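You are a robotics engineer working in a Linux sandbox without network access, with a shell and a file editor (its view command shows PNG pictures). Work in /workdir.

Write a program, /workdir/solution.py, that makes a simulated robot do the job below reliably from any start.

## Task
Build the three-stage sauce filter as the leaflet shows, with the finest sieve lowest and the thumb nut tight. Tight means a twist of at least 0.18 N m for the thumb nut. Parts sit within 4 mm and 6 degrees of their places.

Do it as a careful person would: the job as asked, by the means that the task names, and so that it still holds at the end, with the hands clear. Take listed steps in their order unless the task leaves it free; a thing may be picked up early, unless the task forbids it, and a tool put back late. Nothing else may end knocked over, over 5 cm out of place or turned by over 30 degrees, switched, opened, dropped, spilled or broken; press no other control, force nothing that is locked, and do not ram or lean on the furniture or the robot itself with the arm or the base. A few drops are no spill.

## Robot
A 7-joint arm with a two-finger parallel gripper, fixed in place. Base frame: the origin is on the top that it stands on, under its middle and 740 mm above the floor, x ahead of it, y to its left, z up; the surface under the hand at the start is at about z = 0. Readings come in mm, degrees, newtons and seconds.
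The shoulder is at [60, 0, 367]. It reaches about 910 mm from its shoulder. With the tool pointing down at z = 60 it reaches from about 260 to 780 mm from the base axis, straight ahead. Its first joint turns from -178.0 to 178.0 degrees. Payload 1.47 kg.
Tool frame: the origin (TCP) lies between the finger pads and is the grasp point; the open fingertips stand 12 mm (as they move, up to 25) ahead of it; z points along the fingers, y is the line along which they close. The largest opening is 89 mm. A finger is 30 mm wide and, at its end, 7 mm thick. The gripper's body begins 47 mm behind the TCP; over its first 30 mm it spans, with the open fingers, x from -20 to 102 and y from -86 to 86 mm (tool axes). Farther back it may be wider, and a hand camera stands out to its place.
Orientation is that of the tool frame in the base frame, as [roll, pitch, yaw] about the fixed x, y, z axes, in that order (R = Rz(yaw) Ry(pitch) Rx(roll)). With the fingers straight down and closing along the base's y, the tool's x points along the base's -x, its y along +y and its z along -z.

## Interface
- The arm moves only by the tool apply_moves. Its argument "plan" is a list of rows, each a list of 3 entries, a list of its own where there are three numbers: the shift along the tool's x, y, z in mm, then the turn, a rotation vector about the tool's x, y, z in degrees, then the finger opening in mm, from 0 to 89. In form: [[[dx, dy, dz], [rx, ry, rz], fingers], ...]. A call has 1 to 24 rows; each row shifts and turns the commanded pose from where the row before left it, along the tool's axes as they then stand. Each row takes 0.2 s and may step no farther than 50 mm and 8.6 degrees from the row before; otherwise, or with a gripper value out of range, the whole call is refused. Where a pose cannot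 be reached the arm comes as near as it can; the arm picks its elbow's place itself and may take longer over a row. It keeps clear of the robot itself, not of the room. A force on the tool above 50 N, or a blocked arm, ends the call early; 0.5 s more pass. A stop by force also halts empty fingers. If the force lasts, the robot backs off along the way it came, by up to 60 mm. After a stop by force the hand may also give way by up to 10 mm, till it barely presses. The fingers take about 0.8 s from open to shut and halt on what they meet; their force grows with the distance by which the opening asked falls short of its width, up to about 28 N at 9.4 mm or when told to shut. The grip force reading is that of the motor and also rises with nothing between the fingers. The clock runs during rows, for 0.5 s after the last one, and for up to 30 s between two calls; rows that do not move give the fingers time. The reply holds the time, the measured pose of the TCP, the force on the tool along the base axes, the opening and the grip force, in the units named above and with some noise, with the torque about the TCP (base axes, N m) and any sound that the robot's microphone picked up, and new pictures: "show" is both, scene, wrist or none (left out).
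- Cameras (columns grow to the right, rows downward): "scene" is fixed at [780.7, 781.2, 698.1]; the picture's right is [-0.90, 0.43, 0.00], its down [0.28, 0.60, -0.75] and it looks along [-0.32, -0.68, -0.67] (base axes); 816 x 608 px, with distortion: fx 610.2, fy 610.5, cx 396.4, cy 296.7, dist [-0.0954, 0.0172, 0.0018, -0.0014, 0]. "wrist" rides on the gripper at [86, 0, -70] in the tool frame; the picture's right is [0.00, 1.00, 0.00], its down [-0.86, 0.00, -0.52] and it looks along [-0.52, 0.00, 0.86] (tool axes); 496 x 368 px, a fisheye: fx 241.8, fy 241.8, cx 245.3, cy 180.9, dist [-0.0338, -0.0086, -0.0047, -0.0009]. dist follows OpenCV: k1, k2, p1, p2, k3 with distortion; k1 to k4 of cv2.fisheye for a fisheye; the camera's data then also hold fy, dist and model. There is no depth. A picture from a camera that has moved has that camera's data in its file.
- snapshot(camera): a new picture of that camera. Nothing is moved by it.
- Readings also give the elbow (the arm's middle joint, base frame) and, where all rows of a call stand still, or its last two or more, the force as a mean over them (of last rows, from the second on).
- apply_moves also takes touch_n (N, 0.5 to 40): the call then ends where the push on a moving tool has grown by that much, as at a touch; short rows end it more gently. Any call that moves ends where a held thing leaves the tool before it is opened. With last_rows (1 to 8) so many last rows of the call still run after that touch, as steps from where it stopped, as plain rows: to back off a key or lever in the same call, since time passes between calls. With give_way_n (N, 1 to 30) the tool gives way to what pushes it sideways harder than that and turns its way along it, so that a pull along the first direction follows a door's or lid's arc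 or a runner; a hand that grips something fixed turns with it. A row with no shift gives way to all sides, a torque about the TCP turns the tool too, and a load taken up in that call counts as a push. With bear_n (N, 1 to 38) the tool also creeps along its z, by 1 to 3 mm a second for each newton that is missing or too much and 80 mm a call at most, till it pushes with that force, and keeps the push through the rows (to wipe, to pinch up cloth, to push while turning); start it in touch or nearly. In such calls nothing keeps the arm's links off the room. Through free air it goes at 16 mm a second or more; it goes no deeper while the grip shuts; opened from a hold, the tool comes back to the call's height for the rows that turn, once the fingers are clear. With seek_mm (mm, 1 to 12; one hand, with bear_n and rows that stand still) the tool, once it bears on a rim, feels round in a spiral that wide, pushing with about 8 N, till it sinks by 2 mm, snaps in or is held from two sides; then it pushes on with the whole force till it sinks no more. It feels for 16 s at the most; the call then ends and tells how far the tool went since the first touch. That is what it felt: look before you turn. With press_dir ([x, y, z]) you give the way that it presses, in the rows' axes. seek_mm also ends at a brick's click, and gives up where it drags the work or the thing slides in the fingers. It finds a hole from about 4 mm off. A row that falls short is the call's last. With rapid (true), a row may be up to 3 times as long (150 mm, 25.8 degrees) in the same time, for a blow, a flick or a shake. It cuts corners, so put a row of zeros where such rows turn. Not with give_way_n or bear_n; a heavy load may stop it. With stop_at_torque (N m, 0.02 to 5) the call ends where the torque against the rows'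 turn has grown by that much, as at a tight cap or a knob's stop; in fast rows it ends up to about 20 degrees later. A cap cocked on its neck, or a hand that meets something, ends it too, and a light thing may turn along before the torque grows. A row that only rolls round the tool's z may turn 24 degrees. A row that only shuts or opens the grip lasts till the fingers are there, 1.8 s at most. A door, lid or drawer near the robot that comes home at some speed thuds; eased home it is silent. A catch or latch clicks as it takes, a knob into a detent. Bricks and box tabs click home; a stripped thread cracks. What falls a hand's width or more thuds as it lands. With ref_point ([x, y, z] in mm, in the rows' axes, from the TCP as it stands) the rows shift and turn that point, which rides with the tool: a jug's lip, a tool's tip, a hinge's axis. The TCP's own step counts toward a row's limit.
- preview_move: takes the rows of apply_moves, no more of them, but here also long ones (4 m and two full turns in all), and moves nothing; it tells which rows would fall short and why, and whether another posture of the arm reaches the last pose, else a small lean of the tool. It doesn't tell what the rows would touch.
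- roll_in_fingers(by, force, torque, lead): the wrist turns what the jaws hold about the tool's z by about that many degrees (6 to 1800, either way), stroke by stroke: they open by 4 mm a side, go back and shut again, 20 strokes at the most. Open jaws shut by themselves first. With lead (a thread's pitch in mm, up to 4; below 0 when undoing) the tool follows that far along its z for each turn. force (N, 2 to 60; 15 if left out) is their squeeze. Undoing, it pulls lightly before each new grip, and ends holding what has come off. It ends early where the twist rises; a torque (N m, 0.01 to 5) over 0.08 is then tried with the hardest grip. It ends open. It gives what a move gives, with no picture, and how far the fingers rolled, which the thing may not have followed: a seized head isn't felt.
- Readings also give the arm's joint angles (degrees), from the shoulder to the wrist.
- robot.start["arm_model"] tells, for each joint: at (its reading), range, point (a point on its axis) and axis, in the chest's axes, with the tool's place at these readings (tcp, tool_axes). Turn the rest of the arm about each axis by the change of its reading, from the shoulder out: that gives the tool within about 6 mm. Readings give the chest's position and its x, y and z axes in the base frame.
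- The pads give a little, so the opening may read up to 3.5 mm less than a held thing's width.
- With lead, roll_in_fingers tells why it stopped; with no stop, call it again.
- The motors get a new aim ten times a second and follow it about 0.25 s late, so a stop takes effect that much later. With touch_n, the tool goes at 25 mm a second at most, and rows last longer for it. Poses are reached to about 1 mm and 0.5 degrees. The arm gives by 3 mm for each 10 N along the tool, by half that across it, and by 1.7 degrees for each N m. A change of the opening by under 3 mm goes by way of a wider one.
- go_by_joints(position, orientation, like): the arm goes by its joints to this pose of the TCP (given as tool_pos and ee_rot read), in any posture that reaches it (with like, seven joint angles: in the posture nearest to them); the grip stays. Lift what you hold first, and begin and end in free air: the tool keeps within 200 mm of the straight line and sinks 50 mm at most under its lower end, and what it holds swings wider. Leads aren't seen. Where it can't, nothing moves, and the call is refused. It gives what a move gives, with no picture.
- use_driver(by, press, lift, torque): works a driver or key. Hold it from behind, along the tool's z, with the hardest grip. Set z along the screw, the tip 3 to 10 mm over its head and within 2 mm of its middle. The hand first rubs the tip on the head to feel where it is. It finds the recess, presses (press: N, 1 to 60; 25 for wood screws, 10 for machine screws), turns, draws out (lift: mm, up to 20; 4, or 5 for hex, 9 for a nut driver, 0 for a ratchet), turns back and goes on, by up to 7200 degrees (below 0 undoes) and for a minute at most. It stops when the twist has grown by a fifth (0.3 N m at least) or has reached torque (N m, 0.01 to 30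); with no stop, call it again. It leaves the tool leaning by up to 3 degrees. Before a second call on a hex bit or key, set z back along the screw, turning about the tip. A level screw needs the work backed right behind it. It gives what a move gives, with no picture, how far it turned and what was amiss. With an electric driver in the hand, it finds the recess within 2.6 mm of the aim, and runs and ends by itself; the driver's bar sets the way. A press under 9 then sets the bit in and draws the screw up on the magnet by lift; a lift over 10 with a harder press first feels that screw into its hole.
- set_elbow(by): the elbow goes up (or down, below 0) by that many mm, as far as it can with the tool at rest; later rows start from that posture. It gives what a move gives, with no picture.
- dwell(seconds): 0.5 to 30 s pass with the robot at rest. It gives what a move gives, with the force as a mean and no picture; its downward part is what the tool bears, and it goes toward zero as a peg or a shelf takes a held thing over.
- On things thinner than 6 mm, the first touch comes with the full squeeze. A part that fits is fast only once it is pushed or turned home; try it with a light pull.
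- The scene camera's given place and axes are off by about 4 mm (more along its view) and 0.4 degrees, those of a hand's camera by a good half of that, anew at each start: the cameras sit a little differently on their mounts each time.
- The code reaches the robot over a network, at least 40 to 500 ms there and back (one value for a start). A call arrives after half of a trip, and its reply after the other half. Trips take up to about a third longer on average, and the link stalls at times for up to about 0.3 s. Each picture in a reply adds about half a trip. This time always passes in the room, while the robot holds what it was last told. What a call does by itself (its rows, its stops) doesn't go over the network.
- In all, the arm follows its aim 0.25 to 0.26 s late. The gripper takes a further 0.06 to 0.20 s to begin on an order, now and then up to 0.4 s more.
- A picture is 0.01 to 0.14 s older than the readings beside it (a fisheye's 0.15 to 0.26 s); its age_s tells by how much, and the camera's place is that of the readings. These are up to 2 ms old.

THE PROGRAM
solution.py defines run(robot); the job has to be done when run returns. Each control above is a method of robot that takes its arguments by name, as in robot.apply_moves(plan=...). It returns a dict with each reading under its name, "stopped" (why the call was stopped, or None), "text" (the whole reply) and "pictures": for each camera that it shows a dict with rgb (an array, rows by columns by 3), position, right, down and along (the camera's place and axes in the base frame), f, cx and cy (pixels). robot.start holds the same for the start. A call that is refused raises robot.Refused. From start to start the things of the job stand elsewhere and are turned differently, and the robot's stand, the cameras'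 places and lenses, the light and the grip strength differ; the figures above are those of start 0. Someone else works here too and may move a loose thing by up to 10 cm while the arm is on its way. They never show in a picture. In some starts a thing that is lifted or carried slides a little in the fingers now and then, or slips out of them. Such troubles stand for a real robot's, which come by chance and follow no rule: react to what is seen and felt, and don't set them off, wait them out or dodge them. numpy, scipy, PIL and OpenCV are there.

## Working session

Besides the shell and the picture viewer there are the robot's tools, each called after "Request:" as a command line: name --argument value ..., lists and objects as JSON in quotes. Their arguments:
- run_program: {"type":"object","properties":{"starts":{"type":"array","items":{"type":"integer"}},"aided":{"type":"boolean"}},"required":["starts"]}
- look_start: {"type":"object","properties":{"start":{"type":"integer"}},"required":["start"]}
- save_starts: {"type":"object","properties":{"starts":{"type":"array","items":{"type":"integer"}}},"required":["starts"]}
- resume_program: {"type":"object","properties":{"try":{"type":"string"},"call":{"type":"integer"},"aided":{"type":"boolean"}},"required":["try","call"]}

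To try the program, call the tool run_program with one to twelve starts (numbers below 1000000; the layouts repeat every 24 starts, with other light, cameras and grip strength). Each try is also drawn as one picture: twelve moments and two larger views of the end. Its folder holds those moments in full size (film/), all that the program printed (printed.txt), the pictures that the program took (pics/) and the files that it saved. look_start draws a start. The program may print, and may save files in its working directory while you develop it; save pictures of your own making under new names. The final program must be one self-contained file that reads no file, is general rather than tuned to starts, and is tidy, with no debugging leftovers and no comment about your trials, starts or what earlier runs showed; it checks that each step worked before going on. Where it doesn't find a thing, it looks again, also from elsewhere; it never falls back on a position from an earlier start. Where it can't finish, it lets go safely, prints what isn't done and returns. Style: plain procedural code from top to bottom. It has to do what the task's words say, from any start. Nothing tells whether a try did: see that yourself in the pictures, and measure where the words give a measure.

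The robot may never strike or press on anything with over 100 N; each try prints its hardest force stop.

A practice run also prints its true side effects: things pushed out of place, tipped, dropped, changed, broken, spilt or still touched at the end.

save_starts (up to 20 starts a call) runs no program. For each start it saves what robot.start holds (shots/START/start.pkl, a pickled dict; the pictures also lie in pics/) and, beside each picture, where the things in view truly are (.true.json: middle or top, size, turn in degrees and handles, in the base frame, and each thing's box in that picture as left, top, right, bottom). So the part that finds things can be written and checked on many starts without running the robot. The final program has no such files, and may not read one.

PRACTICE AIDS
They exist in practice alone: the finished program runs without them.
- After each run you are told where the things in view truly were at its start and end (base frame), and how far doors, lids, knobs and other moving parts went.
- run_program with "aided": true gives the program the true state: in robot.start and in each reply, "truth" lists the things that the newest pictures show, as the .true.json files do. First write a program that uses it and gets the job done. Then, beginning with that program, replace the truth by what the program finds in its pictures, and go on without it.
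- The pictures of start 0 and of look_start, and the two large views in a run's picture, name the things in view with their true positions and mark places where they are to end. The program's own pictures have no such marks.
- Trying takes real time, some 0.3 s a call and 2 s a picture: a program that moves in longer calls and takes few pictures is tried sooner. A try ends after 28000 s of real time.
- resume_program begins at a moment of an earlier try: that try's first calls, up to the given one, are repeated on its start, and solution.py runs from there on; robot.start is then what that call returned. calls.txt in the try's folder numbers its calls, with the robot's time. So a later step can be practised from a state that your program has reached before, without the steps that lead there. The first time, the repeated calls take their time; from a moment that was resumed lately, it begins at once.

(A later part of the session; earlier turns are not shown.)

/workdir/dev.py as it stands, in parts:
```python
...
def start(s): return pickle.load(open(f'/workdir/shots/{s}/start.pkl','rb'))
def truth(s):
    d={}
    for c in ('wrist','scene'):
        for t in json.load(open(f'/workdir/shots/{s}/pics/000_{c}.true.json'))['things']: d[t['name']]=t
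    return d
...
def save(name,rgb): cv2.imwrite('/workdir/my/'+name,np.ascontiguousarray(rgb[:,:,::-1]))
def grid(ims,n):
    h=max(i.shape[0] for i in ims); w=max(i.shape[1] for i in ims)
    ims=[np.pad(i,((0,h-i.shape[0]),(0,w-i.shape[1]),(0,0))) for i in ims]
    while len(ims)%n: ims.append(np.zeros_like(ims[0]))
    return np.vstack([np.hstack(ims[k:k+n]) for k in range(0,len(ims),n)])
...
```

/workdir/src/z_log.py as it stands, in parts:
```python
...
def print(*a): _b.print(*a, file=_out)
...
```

```bash
cd /workdir; cat src/i_survey.py src/z_log.py
```

```text
# ---------------------------------------------------------------- looking over the table

fitted = []


class Stuck(Exception):
    """The job can't go on."""


def view_from_above(robot, place, away, height, show="wrist"):
    """Looks down on a place from a height, with the camera on the side that a direction points to."""
    out = (place - arm["shoulder"]) * [1, 1, 0]
    position = arm["shoulder"] * [1, 1, 0] + unit(out) * np.clip(np.linalg.norm(out), 300, 600) + height * UP
    joints, _ = posture(frame(turn(UP, bearing(away)) @ np.diag([1.0, -1, -1]), position), joints_now())
    if joints is not None:
        travel(robot, joints)
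    return look(robot, show=show)


def strip():
    """The part of the table that the things lie on."""
    return world["stand"] @ frame(p=[50, 0, 0]), (300, 500)


def far_side():
    """The direction across the strip that points away from the robot."""
    across = world["stand"][:3, 0]
    return across * np.sign(across @ (strip()[0][:3, 3] - arm["shoulder"]))


def remount(views, mount):
    views[0]["camera"]["mount"] = mount
    for view in views:
        view["T"] = view["told"] @ mount


def find(name, views, area, least=SEEN):
    """Looks for a thing and notes where it is; tells whether it was found."""
    if name == "leaflet":
        sides = [strip()[0] @ frame(turn(UP, a)) @ frame(p=[190, 0, 0]) for a in (0, 180)]
        q, T = search_flat(name, views, sides, 170)
    elif "board" in name:
        q, T = search_flat(name, views, [strip()[0] @ frame(p=[0, 240 if "left" in name else -240, 0])], 70)
    else:
        q, T = search(name, views, area)
    say("find", name, q, T)
    if q > least:
        world[name] = T
    return q > least


def tune_cameras(views, scene):
    """Corrects both cameras' mounts by the things found so far."""
    names = [name for name in world if name in ORDER + ["stand"]]
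    things = [[FORM[name], world[name], [5, 5, 2, 3, 3, 3] if name in ORDER else [5, 5, 0.3, 0.01, 0.01, 2]]
              for name in names]
    remount(views, calibrate(views, things + [[FINGER_EDGES, None, [1e-3] * 6]], [3, 3, 3, 0.2, 0.2, 0.2], (1.5, 1, 0.7)))
    world.update({name: thing[1] for name, thing in zip(names, things)})
    things = [[FORM[name], world[name], [0.01] * 6] for name in names]
    remount([scene], calibrate([scene], things, [4, 4, 6, 0.4, 0.4, 0.4], (6, 4, 2.5, 1.5, 1, 0.7)))


def survey(robot):
    """Finds the stand, the leaflet, the boards and the parts."""
    first = wrist_view(robot.start)
    eye = scene_view(robot.start)["T"]
    centre = eye[:3, 3] - eye[:3, 2] * eye[2, 3] / eye[2, 2]
    rise_to(robot, 340)
    views = []
    for offset in (0, 40, -40):
        out = turn(UP, offset) @ ((centre - arm["shoulder"]) * [1, 1, 0])
        views += view_from_above(robot, arm["shoulder"] + out, out, 340)
        remount(views + [first], calibrate(views + [first], [[FINGER_EDGES, None, [1e-3] * 6]], [3, 3, 3, 0.2, 0.2, 0.2],
                                           (6, 4, 2.5, 1.5, 1, 0.7)))
        learn_table(views + [first], centre)
        if find("stand", views, (frame(p=centre), (300, 300)), 0.35):
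            break
    else:
        raise Stuck("the stand was not found")
    views, scenes = [], []
    along = np.cross(UP, far_side())
    for offset in np.array([1, 0, -1]) * np.copysign(270, along @ (tool()[:3, 3] - strip()[0][:3, 3])):
        wrist, scene = view_from_above(robot, strip()[0][:3, 3] + offset * along, far_side(), 310, "both")
        views.append(wrist)
        scenes.append(scene)
    scene = max(scenes, key=lambda view: view["free"].mean())
    learn_table(views, strip()[0][:3, 3])
    learn_table([scene], strip()[0][:3, 3])
    find("stand", views, (world["stand"], (200, 200)))
    for name in ("blue", "yellow", "red", "sleeve", "arm", "lid", "plate"):
        find(name, views, strip())
    tune_cameras(views, scene)
    for name in ("leaflet", "left board", "right board"):
        find(name, views + [scene], None, 0.15)
    find("holder", views, strip(), 0.4)
    for name in ("nut", "funnel", "cup", "jar"):
        if find(name, views + [scene], strip()) and name == "funnel":
            world.setdefault("holder", frame(p=world["funnel"][:3, 3] * [1, 1, 0] + 10 * UP))
    for name in ORDER:
        if name in world:
            world[name] = refit(name, world[name], views)[1]
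    for name in ORDER:
        if name not in world:
            hunt(robot, name)


def hunt(robot, name):
    """Looks for a part from several sides; tells whether it was found."""
    world.pop(name, None)
    rise_to(robot, 310)
    hand["opening"] = 89.0
    along = np.cross(UP, far_side())
    for height, back, swivel, area in ((310, 0, 0, (300, 500)), (290, 90, 35, (300, 500)), (360, 170, -35, (450, 650))):
        views = []
        for offset in np.array([1, 0, -1]) * np.copysign(250, along @ (tool()[:3, 3] - strip()[0][:3, 3])):
            place = strip()[0][:3, 3] + offset * along - back * far_side()
            wrist, scene = view_from_above(robot, place, turn(UP, swivel) @ far_side(), height, "both")
            views.append(wrist)
        if find(name, views + [scene], (strip()[0], area)):
            return True
    return False


def move_filter(shift):
    """Notes that the stand has moved, with all that is on it."""
    for name in ["stand"] + fitted:
        world[name] = shift @ world[name]


def find_stand_again(robot):
    """Looks for the stand round about where it was, from several sides."""
    rise_to(robot, 340)
    for swivel in (0, 70, -70):
        away = turn(UP, swivel) @ far_side()
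        views = view_from_above(robot, strip()[0][:3, 3] - 60 * away, away, 340, "both")
        held = {hand["part"]: world[hand["part"]]} if hand["part"] else {}
        q, T = search_flat("stand", [without(view, held) for view in views], [world["stand"]], 130)
        say("again", "stand", q, T)
        if q > SEEN - 0.05:
            return move_filter(T @ inverse(world["stand"]))
    raise Stuck("the stand is no longer to be seen")


def track(name, views, reach=130):
    """Brings a loose thing's pose up to date; where it is gone from its place, looks round about.
    Tells whether it shows."""
    q, T = refit(name, world[name], views)
    say("track", name, q, T)
    if q < SEEN + 0.1:
        if name == "leaflet":
            other_q, other = search_flat(name, views, [world[name]], reach)
        else:
            other_q, other = search(name, views, (frame(p=carry(world[name], middle(name)) * [1, 1, 0]), (reach, reach)))
        say("   search", name, other_q, other)
        if other_q > q + 0.06:
            q, T = refit(name, other, views)
    if q > SEEN - 0.04:
        world[name] = T
    return q > SEEN - 0.04


def watch(views, target):
    """Checks that the other loose things in view are still where they were."""
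    for name, T in list(world.items()):
        if name not in [target, "stand", "holder"] + fitted and "board" not in name and shown(name, T, views) > 0.6:
            if max(quality(name, settle(name, T, [view]), [view]) for view in screened(name, T, views)) < 0.22:
                track(name, views)


# ---- development only: record every call
import pickle as _pickle, time as _time, traceback as _tb, copy as _copy
_run = run
_L = []
def say(tag, name, q, T):
    s = "" if T is None else f"{np.round(T[:3, 3], 1).tolist()} tilt {angle(T[:3, 2], UP):.1f}@{bearing(T[:3, 2]):.0f} yaw {bearing(T[:3, 0]):.1f}"
    print(f"#{len(_L[0].log) - 1} t{hand['reply']['time_s']:.0f} {tag} {name} {q:.2f} {s}")
class _Logged:
    def __init__(self, robot):
        self._r = robot; self.start = robot.start; self.Refused = robot.Refused; self.log = [("start", {}, robot.start, None)]
    def __getattr__(self, name):
        f = getattr(self._r, name)
        def call(**kw):
            if hand['reply']['time_s'] > 1000: raise RuntimeError('watchdog')
            st = _copy.deepcopy({"world": world, "cameras": cameras, "fitted": fitted, "hand": {k: v for k, v in hand.items() if k != "reply"}})
            try: r = f(**kw)
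            except self.Refused as e:
                self.log.append((name, kw, {"refused": str(e)}, st)); print("REFUSED", name, e); raise
            self.log.append((name, kw, r, st))
            if r.get("stopped") or "heard" in r or "out of reach" in r["text"]:
                print(f"#{len(self.log) - 1}  !", str(r.get("stopped")).split(";")[0].replace("the force on the tool changed by as much as was asked", "touch"), [(k, v) for k, v in r.items() if "heard" in k or "reach" in k], r.get("contact_force"))
            return r
        return call
import io as _io, builtins as _b
_out = _io.StringIO()
def print(*a): _b.print(*a, file=_out)
def run(robot):
    _L.append(_Logged(robot))
    try: _run(_L[0])
    except Exception: print(_tb.format_exc()[-900:])
    finally:
        _pickle.dump(_L[0].log, open("log.pkl", "wb")); open("out.txt", "w").write(_out.getvalue())
        _b.print("cpu", round(_time.process_time(), 1), "fitted", len(fitted), "|".join(l for l in _out.getvalue().splitlines() if l[:1] not in "#{")[-500:])
```

```bash
cd /workdir; cat src/j_work.py
```

```text
# ---------------------------------------------------------------- taking a part

def distance(name, a, b):
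    """How far apart two poses of a part are: at its grip (mm) and in its axis (degrees)."""
    point, k = GRIP[name][1] * UP, 0 if name == "arm" else 2
    return np.linalg.norm(carry(a, point) - carry(b, point)), angle(a[:3, k], b[:3, k])


def aligned(name, T, like):
    """A round part's pose, turned about its own axis till it is nearest to another."""
    return T if name == "arm" else frame(swing(like[:3, 2], T[:3, 2]) @ like[:3, :3], T[:3, 3])


def draw_back(robot, rise):
    slide(robot, shifted(hand["aim"], rise * way_in(hand["aim"])))


def let_go(robot, rise=70):
    """Opens the fingers and draws the hand back."""
    name, hand["part"] = hand["part"], None
    set_fingers(robot, gape(name))
    draw_back(robot, rise)


def pick(robot, name, plan, banned):
    """Takes a part as planned, if it is where the plan has it, and lifts it. Grips that fail are banned."""
    _, planned, grip, joints = plan
    world[name] = planned
    if not travel(robot, joints):
        banned.append(planned @ grip)
        draw_back(robot, 50)
        return False
    hand["opening"] = GRIP[name][0] + 20.0
    views = look(robot, show="both")
    if not track(name, views[:1]) and not track(name, views):
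        del world[name]
        return False
    watch(views, name)
    apart, turned = distance(name, planned, world[name])
    T = aligned(name, world[name], planned) @ grip
    opening = approach(name, T)[1]
    if apart > 25 or turned > 8 or opening is None:
        return False
    close = look(robot, shifted(T, 40 * way_in(T)))
    q, pose = refit(name, world[name], close)
    say("close", name, q, pose)
    if q < SEEN or distance(name, pose, world[name])[0] > 8:
        track(name, close)
        draw_back(robot, 50)
        return False
    pose = world[name] = aligned(name, refit(name, pose, close + views[:1])[1], planned)
    T, hand["opening"] = pose @ grip, float(opening)
    above = shifted(T, 35 * way_in(T))
    if not follow(robot, line(hand["aim"], above, 5) + line(above, T, 4), touch_n=4):
        say("blocked", name, 0, inverse(T) @ tool())
        banned.append(T)
        draw_back(robot, 70)
        return False
    set_fingers(robot, 0)
    held = inverse(tool()) @ pose
    held[1, 3] -= carry(held, GRIP[name][1] * UP)[1]
    hand["part"], hand["grip"] = name, inverse(held)
    say("shut", name, hand["reply"]["opening"], held)
    if abs(hand["reply"]["opening"] - GRIP[name][0] + 0.5) > 3:
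        banned.append(T)
        let_go(robot, HOVER)
        return False
    off, clear = shifted(T, 10 * UP), shifted(T, max(HOVER, JOINT[name][3] + 10) * UP)
    follow(robot, line(hand["aim"], off, 5) + line(off, clear, 20))
    return True


def take(robot, name, to_fit):
    """Gets a part into the fingers; tells whether it can be fitted as it is held."""
    banned = []
    for attempt in range(8):
        if name not in world and not hunt(robot, name):
            raise Stuck(f"the {name} was not found")
        plan, direct = choose_pick(name, to_fit, joints_now(), banned)
        say("plan" if direct else "aside", name, plan[0], plan[1])
        if np.isinf(plan[0]):
            banned.clear()
            rise_to(robot, 280)
            away = turn(UP, 40 * (attempt % 3 - 1)) @ far_side()
            views = view_from_above(robot, world[name][:3, 3], away, 280, "both")
            watch(views, name)
            if not track(name, views):
                del world[name]
        elif pick(robot, name, plan, banned):
            return direct
    raise Stuck(f"the {name} could not be taken")


def measure_grip(view):
    """Finds how the part sits in the fingers; it may have slid in them."""
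    name, held = hand["part"], inverse(hand["grip"])
    views = [dict(view, T=inverse(view["tool"]) @ view["T"])]
    down = -view["tool"][2, :3] * [1, 0, 1]
    sideways = 0.3 if name == "nut" else 2
    T = fit(FORM[name], held, views, [sideways, 0.5, 0.4, 0.3, 0.7, 0.3], (2.5, 1.5, 1.0, 0.7))
    poses = [(quality(name, T, views) + 0.06, T)]
    for slid in (0, 3, 6, 9, 12, 15) if poses[0][0] < 0.75 else ():
        for tilt in (0,) if name == "nut" else (-10, 0, 10):
            guess = moved(held, np.r_[slid * down, 0, tilt, 0], fingertip(GRIP[name][0]) * UP)
            slack = [1.5 * sideways, 0.5, 2, 0.5, 2.5 * sideways, 0.5]
            T = fit(FORM[name], guess, views, slack, (4, 2.5, 1.5, 1.0, 0.7))
            poses.append((quality(name, T, views), T))
    q, T = max(poses, key=lambda one: one[0])
    say("grip", name, q, inverse(held) @ T)
    hand["grip"] = inverse(T)
    world[name] = view["tool"] @ T


def over(goal, turned, height):
    """The tool's pose that has the held part at a height over its goal."""
    return shifted(frame(turned, goal[:3, 3]) @ hand["grip"], height * UP)


def put_aside(robot, name):
    """Puts the held part down on a free spot: upright if the grip allows, or else as it lay."""
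    for R in (np.eye(3), world[name][:3, :3]):
        _, goal, joints = best_place(name, hand["grip"], free_spot(name, R), 40, joints_now())
        if joints is not None and travel(robot, joints):
            views = look(robot)
            measure_grip(views[0])
            slide(robot, over(goal, goal[:3, :3], 14))
            slide(robot, over(goal, goal[:3, :3], -14), 1.5, touch_n=2)
            say("put", name, 0, world[name])
            return let_go(robot)
    raise Stuck(f"there is nowhere to put the {name}")


# ---------------------------------------------------------------- fitting a part

HOME = 2.8
STACK = ORDER[ORDER.index("funnel"):]


def locate(name, T, views):
    """Fits a level thing of known height to the views, from a pose that may be some millimetres off."""
    views = screened(name, T, views)
    guesses = [T, sweep(name, T, views, 21, 3)[1]]
    poses = [fit(FORM[name], guess, views, [3, 3, 0.01, 0.01, 0.01, 3], (4, 2.5, 1.5, 1.0, 0.7)) for guess in guesses]
    return max(((quality(name, T, views), T) for T in poses), key=lambda one: one[0])


def measure_mate(name, views):
    """Finds the part's mate anew; tells whether it shows."""
    mate = JOINT[name][0]
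    q, T = locate(mate, world[mate], views)
    say("mate", mate, q, T)
    if q > 0.2:
        move_filter(T @ inverse(world[mate]))
    return q > 0.2


def still_to_go(name):
    return world[name][2, 3] - JOINT[name][2]


def lower(robot, name, first=()):
    """Lowers the held part, after some first poses, till it meets something; tells whether it did."""
    top = first[-1] if first else hand["aim"]
    way = still_to_go(name) + top[2, 3] - hand["aim"][2, 3] + 5
    touched = not follow(robot, [*first, *line(top, shifted(top, -way * UP), 1.5 if way < 20 else 3)], touch_n=3)
    say("pushed", name, still_to_go(name), inverse(seat(name)) @ world[name])
    return touched


def feel_in(robot, name):
    """Feels for the way in where the held part bears on a rim, and lowers it on."""
    for _ in range(2):
        before = still_to_go(name)
        if before > HOME:
            press(robot, 8, [hand["aim"]] * 2, seek_mm=4)
            say("sought", name, still_to_go(name), inverse(seat(name)) @ world[name])
        if not HOME < still_to_go(name) < before - 1.5:
            break
        lower(robot, name)


def centre_on_ring(robot, name):
    """Eases the held part, within its play, toward the ring's axis, so that the stack grows straight."""
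    off = (seat("funnel") - world[name])[:3, 3] * [1, 1, 0]
    if np.linalg.norm(off) > 0.6:
        slide(robot, shifted(hand["aim"], unit(off) * min(np.linalg.norm(off), 1.5)), 0.8)
        say("eased", name, np.linalg.norm(off), inverse(seat("funnel")) @ world[name])


def catch_thread(robot):
    """Turns the nut on the stud; tells, by a light pull, whether the thread has caught."""
    press(robot, 5, [hand["aim"]] * 2, seek_mm=3)
    say("sought", "nut", still_to_go("nut"), inverse(seat("nut")) @ world["nut"])
    turned = moved(hand["aim"], np.r_[0, 0, 0, 0, 0, -min(138, 165 - joints_now()[6])], world["nut"][:3, 3])
    press(robot, 3, line(hand["aim"], turned, 30))
    seated = hand["aim"]
    follow(robot, [shifted(seated, 3.5 * UP)] * 4)
    pull = -hand["reply"].get("mean force", hand["reply"]["contact_force"])[2]
    say("pull", "nut", pull, inverse(seat("nut")) @ world["nut"])
    slide(robot, shifted(seated, UP))
    return pull > 1.5


def tighten(robot):
    """Screws the nut down; tells whether the twist rose as it should."""
    hand["part"] = None
    set_fingers(robot, gape("nut"))
    R = swing(tool()[:3, 2], -UP) @ tool()[:3, :3]
    axis = frame(R, world["nut"][:3, 3] + (GRIP["nut"][1] + fingertip(GRIP["nut"][0])) * UP)
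    slide(robot, axis @ inverse(tool()) @ hand["aim"])
    tight = False
    for _ in range(5):
        reply = robot.roll_in_fingers(by=1800, force=15, torque=0.26, lead=1.25)
        take_note(reply, pose_of(reply))
        say("rolled", "nut", reply["fingers rolled"], tool())
        tight = "torque asked" in (reply["stopped"] or "")
        if tight:
            break
    hand["opening"] = reply["opening"]
    draw_back(robot, 70)
    return tight


def push_home(robot, name, turned, views, attempt):
    """Lowers the held part into its mate; tells whether it got all the way, or for the nut onto the thread."""
    depth = JOINT[name][3]
    views = look(robot, over(seat(name), seat(name)[:3, :3] if name == "arm" else turned, depth + 8)) + views
    measure_grip(views[0])
    measure_mate(name, views)
    top = over(seat(name), seat(name)[:3, :3] if name == "arm" else turned, depth + 3)
    if not lower(robot, name, line(hand["aim"], top @ inverse(tool()) @ hand["aim"], 2.5)):
        return False
    if name == "nut":
        return still_to_go(name) > 3 and catch_thread(robot)
    if attempt or name in ("sleeve", "arm"):
        feel_in(robot, name)
    home = -4 < still_to_go(name) <= HOME
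    if home and name in STACK:
        centre_on_ring(robot, name)
    return home


def fit_part(robot, name):
    """Takes the held part to its place and fits it, still holding it; tells whether that worked."""
    rise = JOINT[name][3] + 25
    for attempt in range(4):
        near = np.r_[joints_now()[:6], -70] if name == "nut" else joints_now()
        _, T, joints = best_place(name, hand["grip"], seat(name), rise, near)
        if joints is None or not travel(robot, joints):
            return False
        views = look(robot)
        measure_grip(views[0])
        if not measure_mate(name, views):
            find_stand_again(robot)
        elif push_home(robot, name, T[:3, :3], views, attempt):
            return True
        else:
            slide(robot, shifted(hand["aim"], (rise - still_to_go(name)) * UP), 10)
    return False


def sits(name, views):
    """Whether the views show a part level in its place; if so, notes just where."""
    q, level = locate(name, seat(name), views)
    hidden = screened(name, level, views)
    free = fit(FORM[name], level, hidden, [3, 3, 3, 3, 3, 3], (4, 2.5, 1.5, 1.0, 0.7))
    say("level", name, q, inverse(seat(name)) @ level)
    say("free", name, quality(name, free, hidden), inverse(seat(name)) @ free)
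    askew = abs(free[2, 3] - level[2, 3]) > 4 or angle(free[:3, 2], UP) > 5
    if name == "plate":
        if q < 0.1:
            return False
    elif q < SEEN - 0.04 or askew and quality(name, free, hidden) > q + 0.06:
        return False
    world[name] = level
    measured = (name == "plate" or JOINT[name][0] not in STACK) and measure_mate(name, views)
    return distance(name, level, seat(name))[0] < (4 if measured else 12)


def in_place(robot, name):
    """Looks where a part has got to after it left the fingers; tells whether it sits in its place."""
    hand["opening"] = 89.0
    views, left_at = look(robot), world[name]
    if np.linalg.norm((left_at - seat(name))[:2, 3]) < 60:
        if sits(name, views):
            return True
        rise_to(robot, 300)
        views += view_from_above(robot, seat(name)[:3, 3], turn(UP, 70) @ tool()[:3, 0], 300)
        if sits(name, views):
            return True
        world[name] = seat(name)
    else:
        world[name] = resting(name, left_at[:3, :3], np.zeros(3), left_at[:3, 3] * [1, 1, 0])
    if not track(name, look(robot, show="both"), 160):
        del world[name]
    return False


# ---------------------------------------------------------------- the job

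def slipped(robot, name):
    print(f"The {name} slipped out of the fingers.")
    rise_to(robot, max(200, tool()[2, 3] + 60))


def clear_away(robot, name):
    """Moves a part to a free spot, where that can be done."""
    for _ in range(3):
        if name not in world or np.isinf(choose_pick(name, False, joints_now(), [])[0][0]):
            return
        try:
            take(robot, name, False)
            return put_aside(robot, name)
        except Slipped:
            slipped(robot, name)
            in_place(robot, name)


def build(robot, name):
    """Gets one part into its place."""
    for _ in range(7):
        try:
            if not (take(robot, name, True) and fit_part(robot, name)):
                put_aside(robot, name)
                continue
            if name == "nut":
                done = tighten(robot)
            else:
                let_go(robot)
                done = True
        except Slipped:
            slipped(robot, name)
            done = name != "nut"
        if in_place(robot, name) and done:
            return fitted.append(name)
    raise Stuck(f"the {name} could not be fitted")


def set_down(robot):
    """Lowers what the hand holds till it rests on something, and lets go."""
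    try:
        slide(robot, shifted(hand["aim"], -hand["aim"][2, 3] * UP), 4, touch_n=3)
        let_go(robot)
    except Slipped:
        pass


def run(robot):
    learn_arm(robot.start)
    take_note(robot.start, pose_of(robot.start))
    try:
        survey(robot)
        for name in awkward_parts(joints_now()):
            clear_away(robot, name)
        for name in ORDER:
            build(robot, name)
        print("The filter is built and the thumb nut is tight.")
    except (Stuck, robot.Refused) as trouble:
        print(f"Not done: {trouble}. Still to fit: {', '.join(name for name in ORDER if name not in fitted)}.")
        if hand["part"]:
            set_down(robot)
    rise_to(robot, 340)
```

```bash
cd /workdir; cat o.sh t22.py t19.py rv.py rv2.py dev.py t14.py ed.py par.sh; ls runs; du -sh runs; df -h . | tail -1
```

```text
#!/bin/bash
# o.sh RUN from to : compact log
sed -n "/$2/,/${3:-NOTHING}/p" /workdir/runs/$1/out.txt | sed 's/ yaw -\?0\.[0-9]$//; s/ tilt 0\.[0-3]@-\?[0-9]*//; s/ \[\] / /; s/stopped in row/row/; s/, /,/g' | cut -c1-${4:-170}
from t14 import *
L=log(sys.argv[1])
for i in range(int(sys.argv[2]),int(sys.argv[3])+1):
    n,kw,r,st=L[i]
    print(i,n,len(kw.get('plan',[])) or '',np.round(kw['like']).astype(int).tolist() if 'like' in kw else '',np.round(kw['position']).astype(int).tolist() if 'like' in kw else '','->',r.get('time_s'),r.get('tool_pos'),np.round(r.get('joint angles',[])).astype(int).tolist(),(r.get('stopped') or r.get('refused') or '')[:40])
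# estimate vs truth at calls: t19.py RUN names calls...
from t14 import *
L=log(sys.argv[1])
for i in map(int,sys.argv[3:]):
    restore(L,i); tr={t['name']:t for t in L[i][2].get('truth',[])}; out=[]
    for n in sys.argv[2].split(','):
        if NM[n] in tr:
            p=FORM[n]['points']; c=carry(world[n],(p.max(0)+p.min(0)*[1,1,0])/2); t=tr[NM[n]]
            out.append(f"{n} est {np.round(c,1)} true {t['centre']} tilt {t.get('tilt')}")
    print(i,tool()[:3,3],' | '.join(out))
# view logged wrist pictures with the state the program had just after: rv.py run call:names ...
from dev import *
import glob
G=load(*sorted(p[4:-3] for p in glob.glob('src/[a-j]_*.py')))
G['say']=lambda *a:None
def log(run): return pickle.load(open(f'runs/{run}/log.pkl','rb'))
def restore(L,i,after=True):
    st=L[min(i+1,len(L)-1) if after else i][3]
    G['learn_arm'](L[0][2])
    for k in ('world','cameras','hand'): G[k].clear(); G[k].update(st[k])
    G['fitted'][:]=st['fitted']; G['hand']['reply']=L[i][2]
def tile(L,i,names,cam='wrist',size=400,pad=25):
    restore(L,i); v=G[cam+'_view'](L[i][2])
    items=[(G['FORM'][n],G['world'][n]) for n in names if n in G['world']]
    im=overlay(G,v,items,s=size,pad=pad) if items else cv2.resize(v['rgb'],None,fx=size/v['rgb'].shape[1],fy=size/v['rgb'].shape[1],interpolation=cv2.INTER_AREA)
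    cv2.putText(im,str(i),(2,12),0,.45,(255,255,0)); return im
if __name__=='__main__':
    ims=[]
    for a in sys.argv[1:]:
        if '_start' in a: L=log(a); continue
        p=(a+'::').split(':'); ims.append(tile(L,int(p[0]),p[1].split(','),'scene' if p[2] else 'wrist'))
    save('rv.png',grid(ims,min(4,len(ims))))
# like rv.py, but raw crop beside the overlay
from rv import *
ims=[]
for a in sys.argv[1:]:
    if '_start' in a: L=log(a); continue
    p=(a+'::').split(':'); i=int(p[0]); restore(L,i); v=G['scene_view' if p[2] else 'wrist_view'](L[i][2])
    items=[(G['FORM'][n],G['world'][n]) for n in p[1].split(',')]
    uv=np.vstack([G['edges_in'](dict(v,free=v['free']*0+1),f,T)[1] for f,T in items]); c=(uv.min(0)+uv.max(0))/2; k=np.ptp(uv,axis=0).max()/2+10
    box=tuple(np.maximum(np.r_[c-k,c+k],0).astype(int))
    ims.append(np.vstack([overlay(G,v,[],box=box,s=260,gamma=.5),overlay(G,v,items,box=box,s=260,gamma=.5)]))
save('rv.png',grid(ims,min(6,len(ims))))
import pickle,json,numpy as np,cv2,sys
sys.path.insert(0,'/workdir/src')
from a_geom import *
np.set_printoptions(precision=2,suppress=True,linewidth=170)
def start(s): return pickle.load(open(f'/workdir/shots/{s}/start.pkl','rb'))
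def truth(s):
    d={}
    for c in ('wrist','scene'):
        for t in json.load(open(f'/workdir/shots/{s}/pics/000_{c}.true.json'))['things']: d[t['name']]=t
    return d
def proj(p,X):
    X=np.asarray(X,float); C=np.array([p['right'],p['down'],p['along']]); Y=(X-p['position'])@C.T
    z=np.maximum(Y[...,2],1e-3); x=Y[...,0]/z; y=Y[...,1]/z; k=p['dist']
    if p['model']=='fisheye':
        r=np.hypot(Y[...,0],Y[...,1])+1e-9; t=np.arctan2(r,Y[...,2]); td=t*(1+k[0]*t**2+k[1]*t**4+k[2]*t**6+k[3]*t**8)
        x=Y[...,0]/r*td; y=Y[...,1]/r*td
    else:
        r2=x*x+y*y; g=1+k[0]*r2+k[1]*r2**2+k[4]*r2**3
        x,y=x*g+2*k[2]*x*y+k[3]*(r2+2*x*x),y*g+k[2]*(r2+2*y*y)+2*k[3]*x*y
    return np.stack([x*p['f']+p['cx'],y*p['fy']+p['cy']],-1)
def ortho(p,z,x0,x1,y0,y1,s=1.):
    xs=np.arange(x0,x1,1/s); ys=np.arange(y1,y0,-1/s)
    X,Y=np.meshgrid(xs,ys); uv=proj(p,np.stack([X,Y,np.full_like(X,z)],-1)).astype(np.float32)
    return cv2.remap(p['rgb'],uv[...,0],uv[...,1],cv2.INTER_LINEAR)
def save(name,rgb): cv2.imwrite('/workdir/my/'+name,np.ascontiguousarray(rgb[:,:,::-1]))
def grid(ims,n):
    h=max(i.shape[0] for i in ims); w=max(i.shape[1] for i in ims)
    ims=[np.pad(i,((0,h-i.shape[0]),(0,w-i.shape[1]),(0,0))) for i in ims]
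    while len(ims)%n: ims.append(np.zeros_like(ims[0]))
    return np.vstack([np.hstack(ims[k:k+n]) for k in range(0,len(ims),n)])
def load(*names):
    g={}
    exec(''.join(open(f'/workdir/src/{n}.py').read() for n in names),g)
    return g
def pose_of(r): return frame(Rotation.from_euler('xyz', r['ee_rot'], degrees=True).as_matrix(), r['tool_pos'])
def plane_view(p,O,U,V,u0,u1,v0,v1,s,step=20,gamma=1):
    us=np.arange(u0,u1,1/s); vs=np.arange(v0,v1,1/s); A,B=np.meshgrid(us,vs)
    uv=proj(p,O+A[...,None]*U+B[...,None]*V).astype(np.float32)
    im=cv2.remap(p['rgb'],uv[...,0],uv[...,1],cv2.INTER_CUBIC)
    im=(255*(im/255.)**gamma).astype(np.uint8)
    if step:
      ov=im.copy()
      for u in range(int(np.ceil(u0/step))*step,int(u1),step):
        x=int(round((u-u0)*s)); cv2.line(ov,(x,0),(x,im.shape[0]),(255,0,0) if u else (255,255,0),1); cv2.putText(im,str(u),(x+2,10),0,.35,(255,255,0))
      for v in range(int(np.ceil(v0/step))*step,int(v1),step):
        y=int(round((v-v0)*s)); cv2.line(ov,(0,y),(im.shape[1],y),(255,0,0) if v else (255,255,0),1); cv2.putText(im,str(v),(0,y-2),0,.35,(255,255,0))
      im=cv2.addWeighted(im,.7,ov,.3,0)
    return im
def overlay(G,view,items,box=None,s=3,gamma=.7,pad=12):
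    uvs=[G['edges_in'](view,f,T)[1] for f,T in items]
    if box is None:
        a=np.vstack(uvs); lo=np.maximum(a.min(0)-pad,0).astype(int); hi=(a.max(0)+pad).astype(int); box=(*lo,*hi)
    im=view['rgb'][box[1]:box[3],box[0]:box[2]]
    if s>20: s=s/max(im.shape[:2])
    im=cv2.resize((255*(im/255.)**gamma).astype(np.uint8),None,fx=s,fy=s,interpolation=cv2.INTER_CUBIC)
    for k,uv in enumerate(uvs):
        for u in uv:
            cv2.circle(im,tuple(np.round(((u-box[:2]+.5)*s-.5)*16).astype(int).tolist()),14,[(255,0,255),(255,0,0),(0,0,255),(0,255,255)][k%4],-1,cv2.LINE_AA,4)
    return im
# offline: survey from logged pictures, compare with truth, then plan everything
from rv import *
import time,builtins
globals().update({k:v for k,v in G.items() if k not in('__builtins__',)})
NM={'stand':'sieve stand','blue':'fine blue sieve','yellow':'medium yellow sieve','red':'coarse red sieve','arm':'ring arm','sleeve':'long sleeve','lid':'feed cup lid','plate':'splash plate','nut':'thumb nut','funnel':'steel funnel','cup':'feed cup','jar':'catch jar'}
class Fake:
    Refused=KeyError
    def __init__(s,L):
        s.start=L[0][2]; P=[e[2] for e in L[1:] if 'wrist' in e[2].get('pictures',{})]; s.last=s.start
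        s.both=[r for r in P if 'scene' in r['pictures']][:3]; s.one=[r for r in P[:3] if 'scene' not in r['pictures']] or [s.both[1]]
        s.one+=s.one[-1:]*3
    def go_by_joints(s,**k): return s.last
    def apply_moves(s,show=None,**k):
        if show: s.last=(s.both if show=='both' else s.one).pop(0)
        return s.last
Q={}
def note(tag,n,q,T): Q[n]=q
def replay(run):
    L=log(run); R=Fake(L)
    for k in ('world','cameras','fitted'): G[k].clear()
    hand.update(opening=89.,part=None); G['say']=note; Q.clear()
    learn_arm(R.start); take_note(R.start,pose_of(R.start)); survey(R); return L
def plan_all():
    out=[]; q=np.array([0,0,0,110,0,60,0.]); t0=time.time()
    aw=awkward_parts(q); out.append(f'{time.time()-t0:.0f}s')
    for n in aw:
        p,_=choose_pick(n,False,q,[]); out.append(f'CLEAR {n} {p[0]:.0f}')
        if np.isfinite(p[0]): world[n]=free_spot(n)
    for n in ORDER:
        if n not in world: world[n]=seat(n); continue
        p,d=choose_pick(n,True,q,[])
        if p[0]>6: out.append(f'{n} {p[0]:.0f}'+('' if d else ' aside'))
        world[n]=seat(n)
    return ', '.join(out)
G['hunt']=lambda *a:False
if __name__=='__main__':
  for run in sys.argv[1:]:
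    t0=time.time(); L=replay(run); s=int(run.split('start')[1]); tr=truth(s%24); out=[]
    for n,m in NM.items():
        if n not in world: out.append(f'{n} MISSING {Q.get(n,0):.2f}'); continue
        p=FORM[n]['points']; c=carry(world[n],(p.max(0)+p.min(0)*[1,1,0])/2); e=np.linalg.norm(c-tr[m]['centre']); t=angle(world[n][:3,2],UP); dt=min(abs(t-tr[m]['tilt']),abs(180-t-tr[m]['tilt']) if n=='sleeve' else 999)
        if e>4 or dt>5 or Q[n]<.36: out.append(f"{n} q{Q[n]:.2f} {e:.0f}mm tilt {t:.0f}/{tr[m]['tilt']}")
    pickle.dump((dict(world),dict(cameras)),open(f'my/world_{run}.pkl','wb'))
    print(run,f'{time.time()-t0:.0f}s stand {Q["stand"]:.2f}',[f'{Q[n]:.2f}' for n in('leaflet','left board','right board','holder')],' | '.join(out),' PLAN',plan_all(),flush=True)
def sub(path, old, new):
    path='/workdir/src/'+path+'.py'; s=open(path).read(); assert s.count(old)==1, (path, s.count(old), old[:60]); open(path,'w').write(s.replace(old,new))
def between(path, a, b, new):
    path='/workdir/src/'+path+'.py'; s=open(path).read(); i=s.index(a); j=s.index(b,i) if b else len(s); open(path,'w').write(s[:i]+new+s[j:])
#!/bin/bash
# par.sh script args... : two procs
cd /workdir; export OMP_NUM_THREADS=1 OPENBLAS_NUM_THREADS=1; s=$1; shift; a=(); b=(); i=0; for x in "$@"; do if ((i++%2)); then a+=($x); else b+=($x); fi; done
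python $s "${a[@]}" > o1.txt 2>&1 & python $s "${b[@]}" > o2.txt 2>&1; wait; cat o2.txt o1.txt
002_start1
004_start15
005_start19
006_start0
007_start21
008_start21
009_start0
009_start1
009_start10
009_start11
009_start13
009_start14
009_start16
009_start19
009_start21
009_start4
009_start6
009_start8
010_start0
010_start3
011_start0
011_start12
011_start17
011_start18
012_start35
012_start43
013_start26
013_start28
013_start29
013_start31
013_start32
013_start33
013_start46
013_start47
1.8G	runs
/dev/vda        252G  3.2G   78G   4% /
```

```bash
cd /workdir; tail -22 runs/013_start47/out.txt; python t22.py 013_start47 146 170
```

```text
#138 t466 level red 0.57 [0.9, -0.4, 0.0] tilt 0.0@-67 yaw 0.0
#138 t466 free red 0.61 [1.2, -0.9, 1.5] tilt 0.3@-43 yaw -0.1
#138 t466 plan cup 1.50 [735.4, -363.9, 10.0] tilt 0.0@-10 yaw 0.0
#140 t469 track cup 0.55 [736.7, -362.6, 10.0] tilt 0.0@10 yaw 0.2
#141 t471 close cup 0.58 [737.1, -362.6, 10.0] tilt 0.0@16 yaw 0.3
#143 t476 shut cup 57.20 [-8.7, 0.0, 36.2] tilt 160.1@-0 yaw -31.7
#146 t481 grip cup 0.55 [-0.7, 0.4, -3.7] tilt 0.0@-3 yaw -0.0
#146 t481 mate red 0.39 [512.5, -145.4, 150.0] tilt 0.0@-35 yaw 33.7
#147 t483 grip cup 0.65 [0.0, 0.0, 0.1] tilt 0.4@-31 yaw 0.0
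#147 t483 mate red 0.41 [512.8, -145.4, 150.0] tilt 0.0@-24 yaw 33.8
#148  ! stopped in row 12: touch [] [-0.4, 0.0, 0.8]
#148 t486 pushed cup 0.26 [0.1, -0.5, 0.3] tilt 0.1@135 yaw -15.1
#151 t490 level cup 0.55 [-0.0, -0.3, -0.0] tilt 0.0@-20 yaw -0.1
#151 t490 free cup 0.56 [-0.7, 0.1, -1.4] tilt 0.7@-35 yaw -0.1
#151 t490 aside plate 11.61 [792.8, -313.2, 5.2] tilt 12.4@48 yaw 47.9
#153 t495 track plate 0.69 [793.7, -311.1, 4.9] tilt 13.2@42 yaw 47.9
#154 t496 close plate 0.60 [793.6, -311.1, 4.9] tilt 12.9@43 yaw 47.9
#156 t500 shut plate 12.90 [-9.5, -0.0, 33.9] tilt 150.0@0 yaw -63.4
#158  ! the force on the tool passed its limit at 50 N (the readings are from after the stop) [] [-1.5, 0.0, -5.0]
#159  ! the force on the tool passed its limit at 50 N (the readings are from after the stop) [] [0.2, -2.0, 1.5]
Not done: there is nowhere to put the plate. Still to fit: plate, lid.
#164  ! stopped in row 5: the arm was blocked (forearm on something outside) [] [0.1, 0.6, 0.1]
146 apply_moves 1   -> 481.1 [509.1, -143.6, 236.7] [-16, -2, -1, 143, 6, 19, -12] 
147 apply_moves 3   -> 482.9 [509.2, -144.8, 223.2] [-16, 0, -1, 144, 7, 17, -13] 
148 apply_moves 13   -> 486.4 [509.6, -145.1, 208.4] [-16, 2, -1, 144, 9, 13, -15] stopped in row 12: the force on the tool
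149 apply_moves 1   -> 487.5 [509.6, -145.1, 208.2] [-16, 2, -1, 144, 9, 13, -15] 
150 apply_moves 3   -> 488.7 [508.7, -145.5, 278.7] [-17, -8, -2, 141, 5, 26, -11] 
151 apply_moves 1   -> 489.9 [508.9, -145.6, 278.7] [-17, -8, -2, 141, 5, 26, -11] 
152 go_by_joints  [-16, 64, -7, 62, -1, 30, -8] [789, -289, 129] -> 493.3 [789.1, -288.8, 128.6] [-17, 64, -7, 61, -2, 31, -8] 
153 apply_moves 1   -> 494.7 [789.3, -288.6, 128.9] [-16, 64, -7, 61, -2, 30, -8] 
154 apply_moves 4   -> 496.5 [792.6, -296.5, 78.8] [-18, 73, -7, 52, -2, 32, -8] 
155 apply_moves 10   -> 499.3 [790.9, -303.6, 39.2] [-19, 80, -6, 46, -2, 31, -8] 
156 apply_moves 1   -> 500.5 [790.9, -303.7, 39.3] [-19, 80, -6, 46, -2, 31, -8] 
157 apply_moves 6   -> 502.4 [791.1, -303.8, 128.9] [-18, 67, -6, 55, -2, 35, -9] 
158 go_by_joints  [-18, 29, -6, 55, -2, 35, -9] [771, -297, 665] -> 504.4 [793.3, -305.4, 587.6] [-18, 34, -7, 54, -1, 36, -10] the force on the tool passed its limit a
159 go_by_joints  [23, -13, 6, 152, -6, -21, -32] [510, 265, 407] -> 506.2 [800.3, -123.6, 549.4] [-9, 20, -1, 83, -4, 19, -15] the force on the tool passed its limit a
160 apply_moves 24   -> 511.6 [798.8, -119.9, 451.1] [-7, 23, -3, 96, -6, 4, -12] 
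161 apply_moves 24   -> 517.1 [796.4, -118.9, 354.7] [-4, 30, -7, 102, -7, -9, -10] 
162 apply_moves 24   -> 522.5 [795.6, -117.1, 259.0] [-2, 40, -9, 103, -5, -20, -9] 
163 apply_moves 24   -> 527.9 [795.8, -115.3, 170.3] [-1, 53, -10, 99, -3, -29, -9] 
164 apply_moves 24   -> 529.4 [805.8, -112.0, 178.2] [-1, 54, -10, 97, -2, -30, -9] stopped in row 5: the arm was blocked (f
165 apply_moves 1   -> 530.5 [805.6, -112.5, 177.3] [-2, 54, -10, 97, -3, -30, -9] 
166 apply_moves 3   -> 531.9 [804.6, -92.3, 241.8] [2, 45, -12, 101, -1, -24, -10] 
167 apply_moves 4   -> 533.4 [805.5, -91.9, 337.3] [3, 33, -12, 102, -2, -14, -11] Traceback (most recent call last):
  File "/workdir/t22.py", line 4, in <module>
    n,kw,r,st=L[i]
              ~^^^
IndexError: list index out of range
```

```bash
cd /workdir; ls runs/013_start47 runs/013_start47/film; python - <<'E'
from dev import *
ims=[cv2.resize(start(s)['pictures']['scene']['rgb'],None,fx=.5,fy=.5,interpolation=cv2.INTER_AREA) for s in (23,4,8,0,1,2,3,5,6,7,9,10)]
save('rv.png',grid(ims,4))
E
```

```text
runs/013_start47:
calls.txt
film
film.png
log.pkl
out.txt
pics
printed.txt
solution.py

runs/013_start47/film:
00_0s.png
01_16s.png
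02_56s.png
03_90s.png
04_105s.png
05_134s.png
06_157s.png
07_267s.png
08_363s.png
09_416s.png
10_468s.png
11_533s.png
```

View /workdir/my/rv.png

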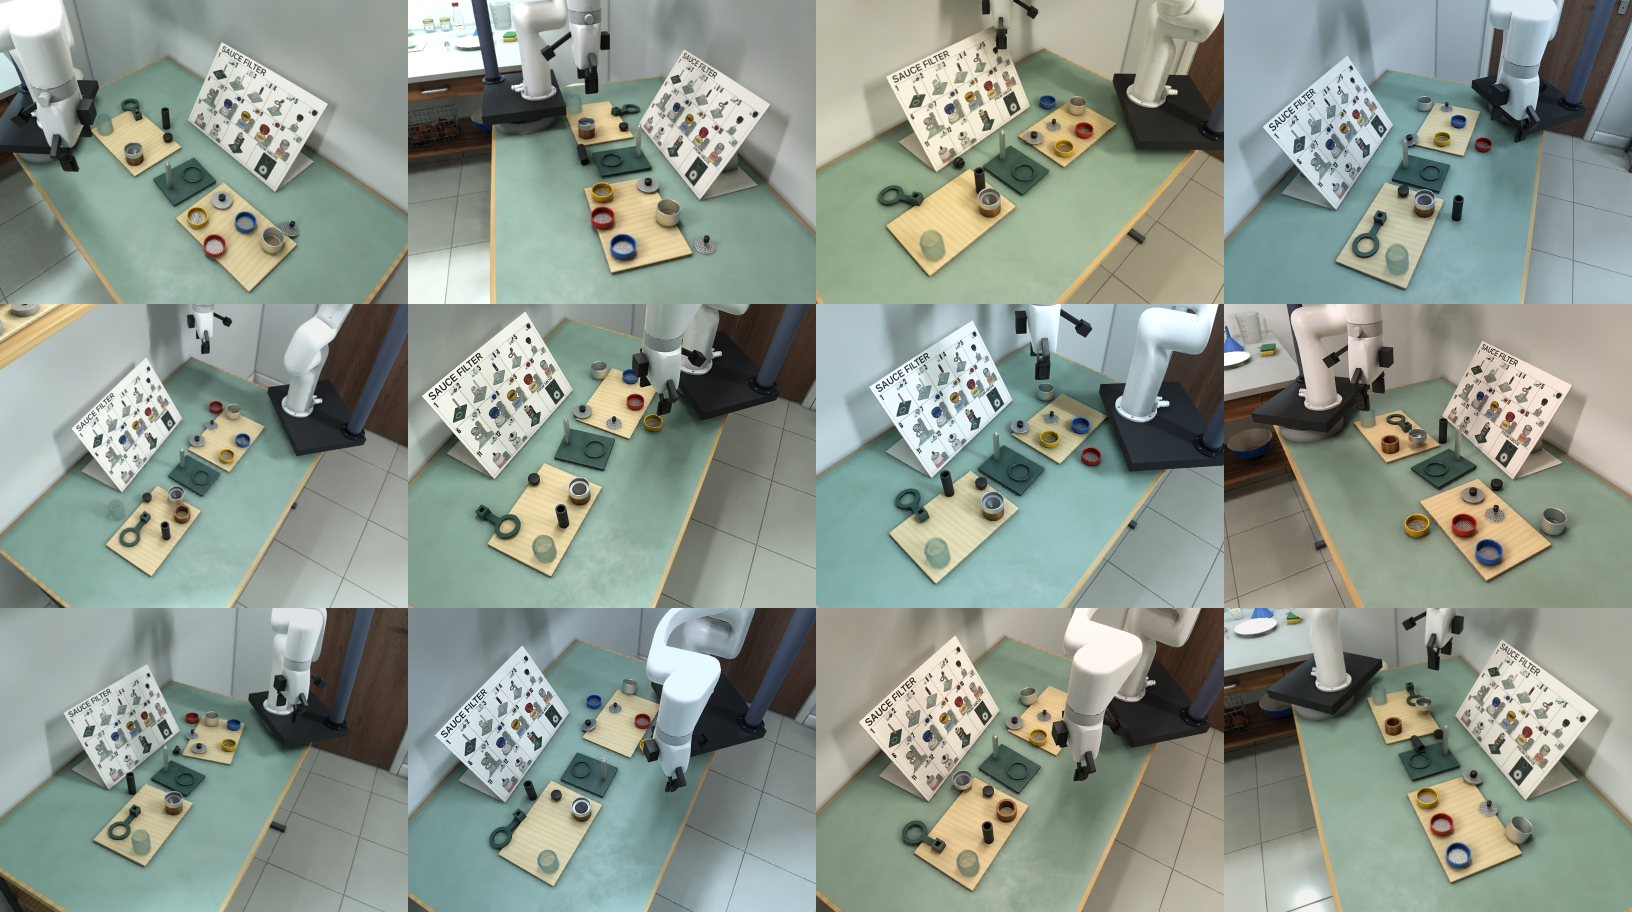

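```bash
cd /workdir; python - <<'E'
from dev import *
ims=[cv2.resize(start(s)['pictures']['scene']['rgb'],None,fx=.5,fy=.5,interpolation=cv2.INTER_AREA) for s in (11,12,13,14,15,16,17,18,19,20,21,22)]
save('rv.png',grid(ims,4))
for s in range(24):
    t=truth(s); p=start(s)['pictures']['scene']
    names=[k for k in t]
    lf=[v for k,v in t.items() if 'leaflet' in k]
    st=t.get('sieve stand')
    print(s,np.round(p['position']),st['centre'],st.get('turn'), lf[0]['centre'] if lf else None, [k for k in t if k not in truth(0)])
print(list(truth(0)))
print(truth(0)['sieve stand'])
E
cat runs/013_start47/printed.txt | cut -c1-600
```

```text
0 [781. 781. 698.] [501.0, 168.0, 65.0] None None []
1 [ 653.  979. 1154.] [513.0, 182.0, 65.0] None [718.0, -17.0, 133.0] ['filter leaflet']
2 [648. 799. 871.] [489.0, 156.0, 65.0] None None []
3 [483. 778. 778.] [450.0, 133.0, 65.0] None [629.0, -78.0, 133.0] ['filter leaflet']
4 [   10. -1152.   634.] [266.0, -349.0, 65.0] None [501.0, -352.0, 133.0] ['filter leaflet']
5 [ 662. -958.  631.] [507.0, -133.0, 65.0] None None []
6 [ 756. 1170.  924.] [536.0, 202.0, 65.0] None None []
7 [566. 718. 938.] [457.0, 145.0, 65.0] None None []
8 [494. 941. 782.] [484.0, 238.0, 65.0] None [645.0, 29.0, 133.0] ['filter leaflet']
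9 [640. 752. 866.] [506.0, 157.0, 65.0] None None []
10 [ 750. -838.  723.] [483.0, -147.0, 65.0] None [700.0, 28.0, 133.0] ['filter leaflet']
11 [ 452. 1330.  776.] [490.0, 225.0, 65.0] None [659.0, 11.0, 133.0] ['filter leaflet']
12 [ 547.  961. 1143.] [510.0, 142.0, 65.0] None None []
13 [ 865. -845.  701.] [499.0, -132.0, 65.0] None None []
14 [ 627.  911. 1198.] [502.0, 131.0, 65.0] None None []
15 [ 655. 1007. 1066.] [501.0, 171.0, 65.0] None [657.0, -30.0, 133.0] ['filter leaflet']
16 [426. 722. 908.] [404.0, 70.0, 65.0] None [597.0, -97.0, 133.0] ['filter leaflet']
17 [ 718. -896.  674.] [476.0, -130.0, 65.0] None [640.0, 77.0, 133.0] ['filter leaflet']
18 [645. 724. 884.] [454.0, 125.0, 65.0] None [655.0, -87.0, 133.0] ['filter leaflet']
19 [602. 665. 890.] [463.0, 92.0, 65.0] None None []
20 [ 726. 1011.  636.] [478.0, 221.0, 65.0] None None []
21 [663. 802. 607.] [424.0, 65.0, 65.0] None None []
22 [ 716. 1057.  967.] [500.0, 154.0, 65.0] None [644.0, -46.0, 133.0] ['filter leaflet']
23 [ 568. -814.  832.] [492.0, -159.0, 65.0] None None []
['sieve stand', 'catch jar', 'long sleeve', 'ring arm', 'steel funnel', 'fine blue sieve', 'medium yellow sieve', 'coarse red sieve', 'feed cup', 'splash plate', 'feed cup lid', 'thumb nut', 'funnel board', 'sieve board']
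{'name': 'sieve stand', 'centre': [501.0, 168.0, 65.0], 'size': [120.0, 155.0, 129.0], 'yaw': -134.0, 'tilt': 0, 'foot_top_z': [0.0, 129.0], 'box': [335, 277, 452, 386]}
cpu 73.8 fitted 9 Not done: there is nowhere to put the plate. Still to fit: plate, lid.
```

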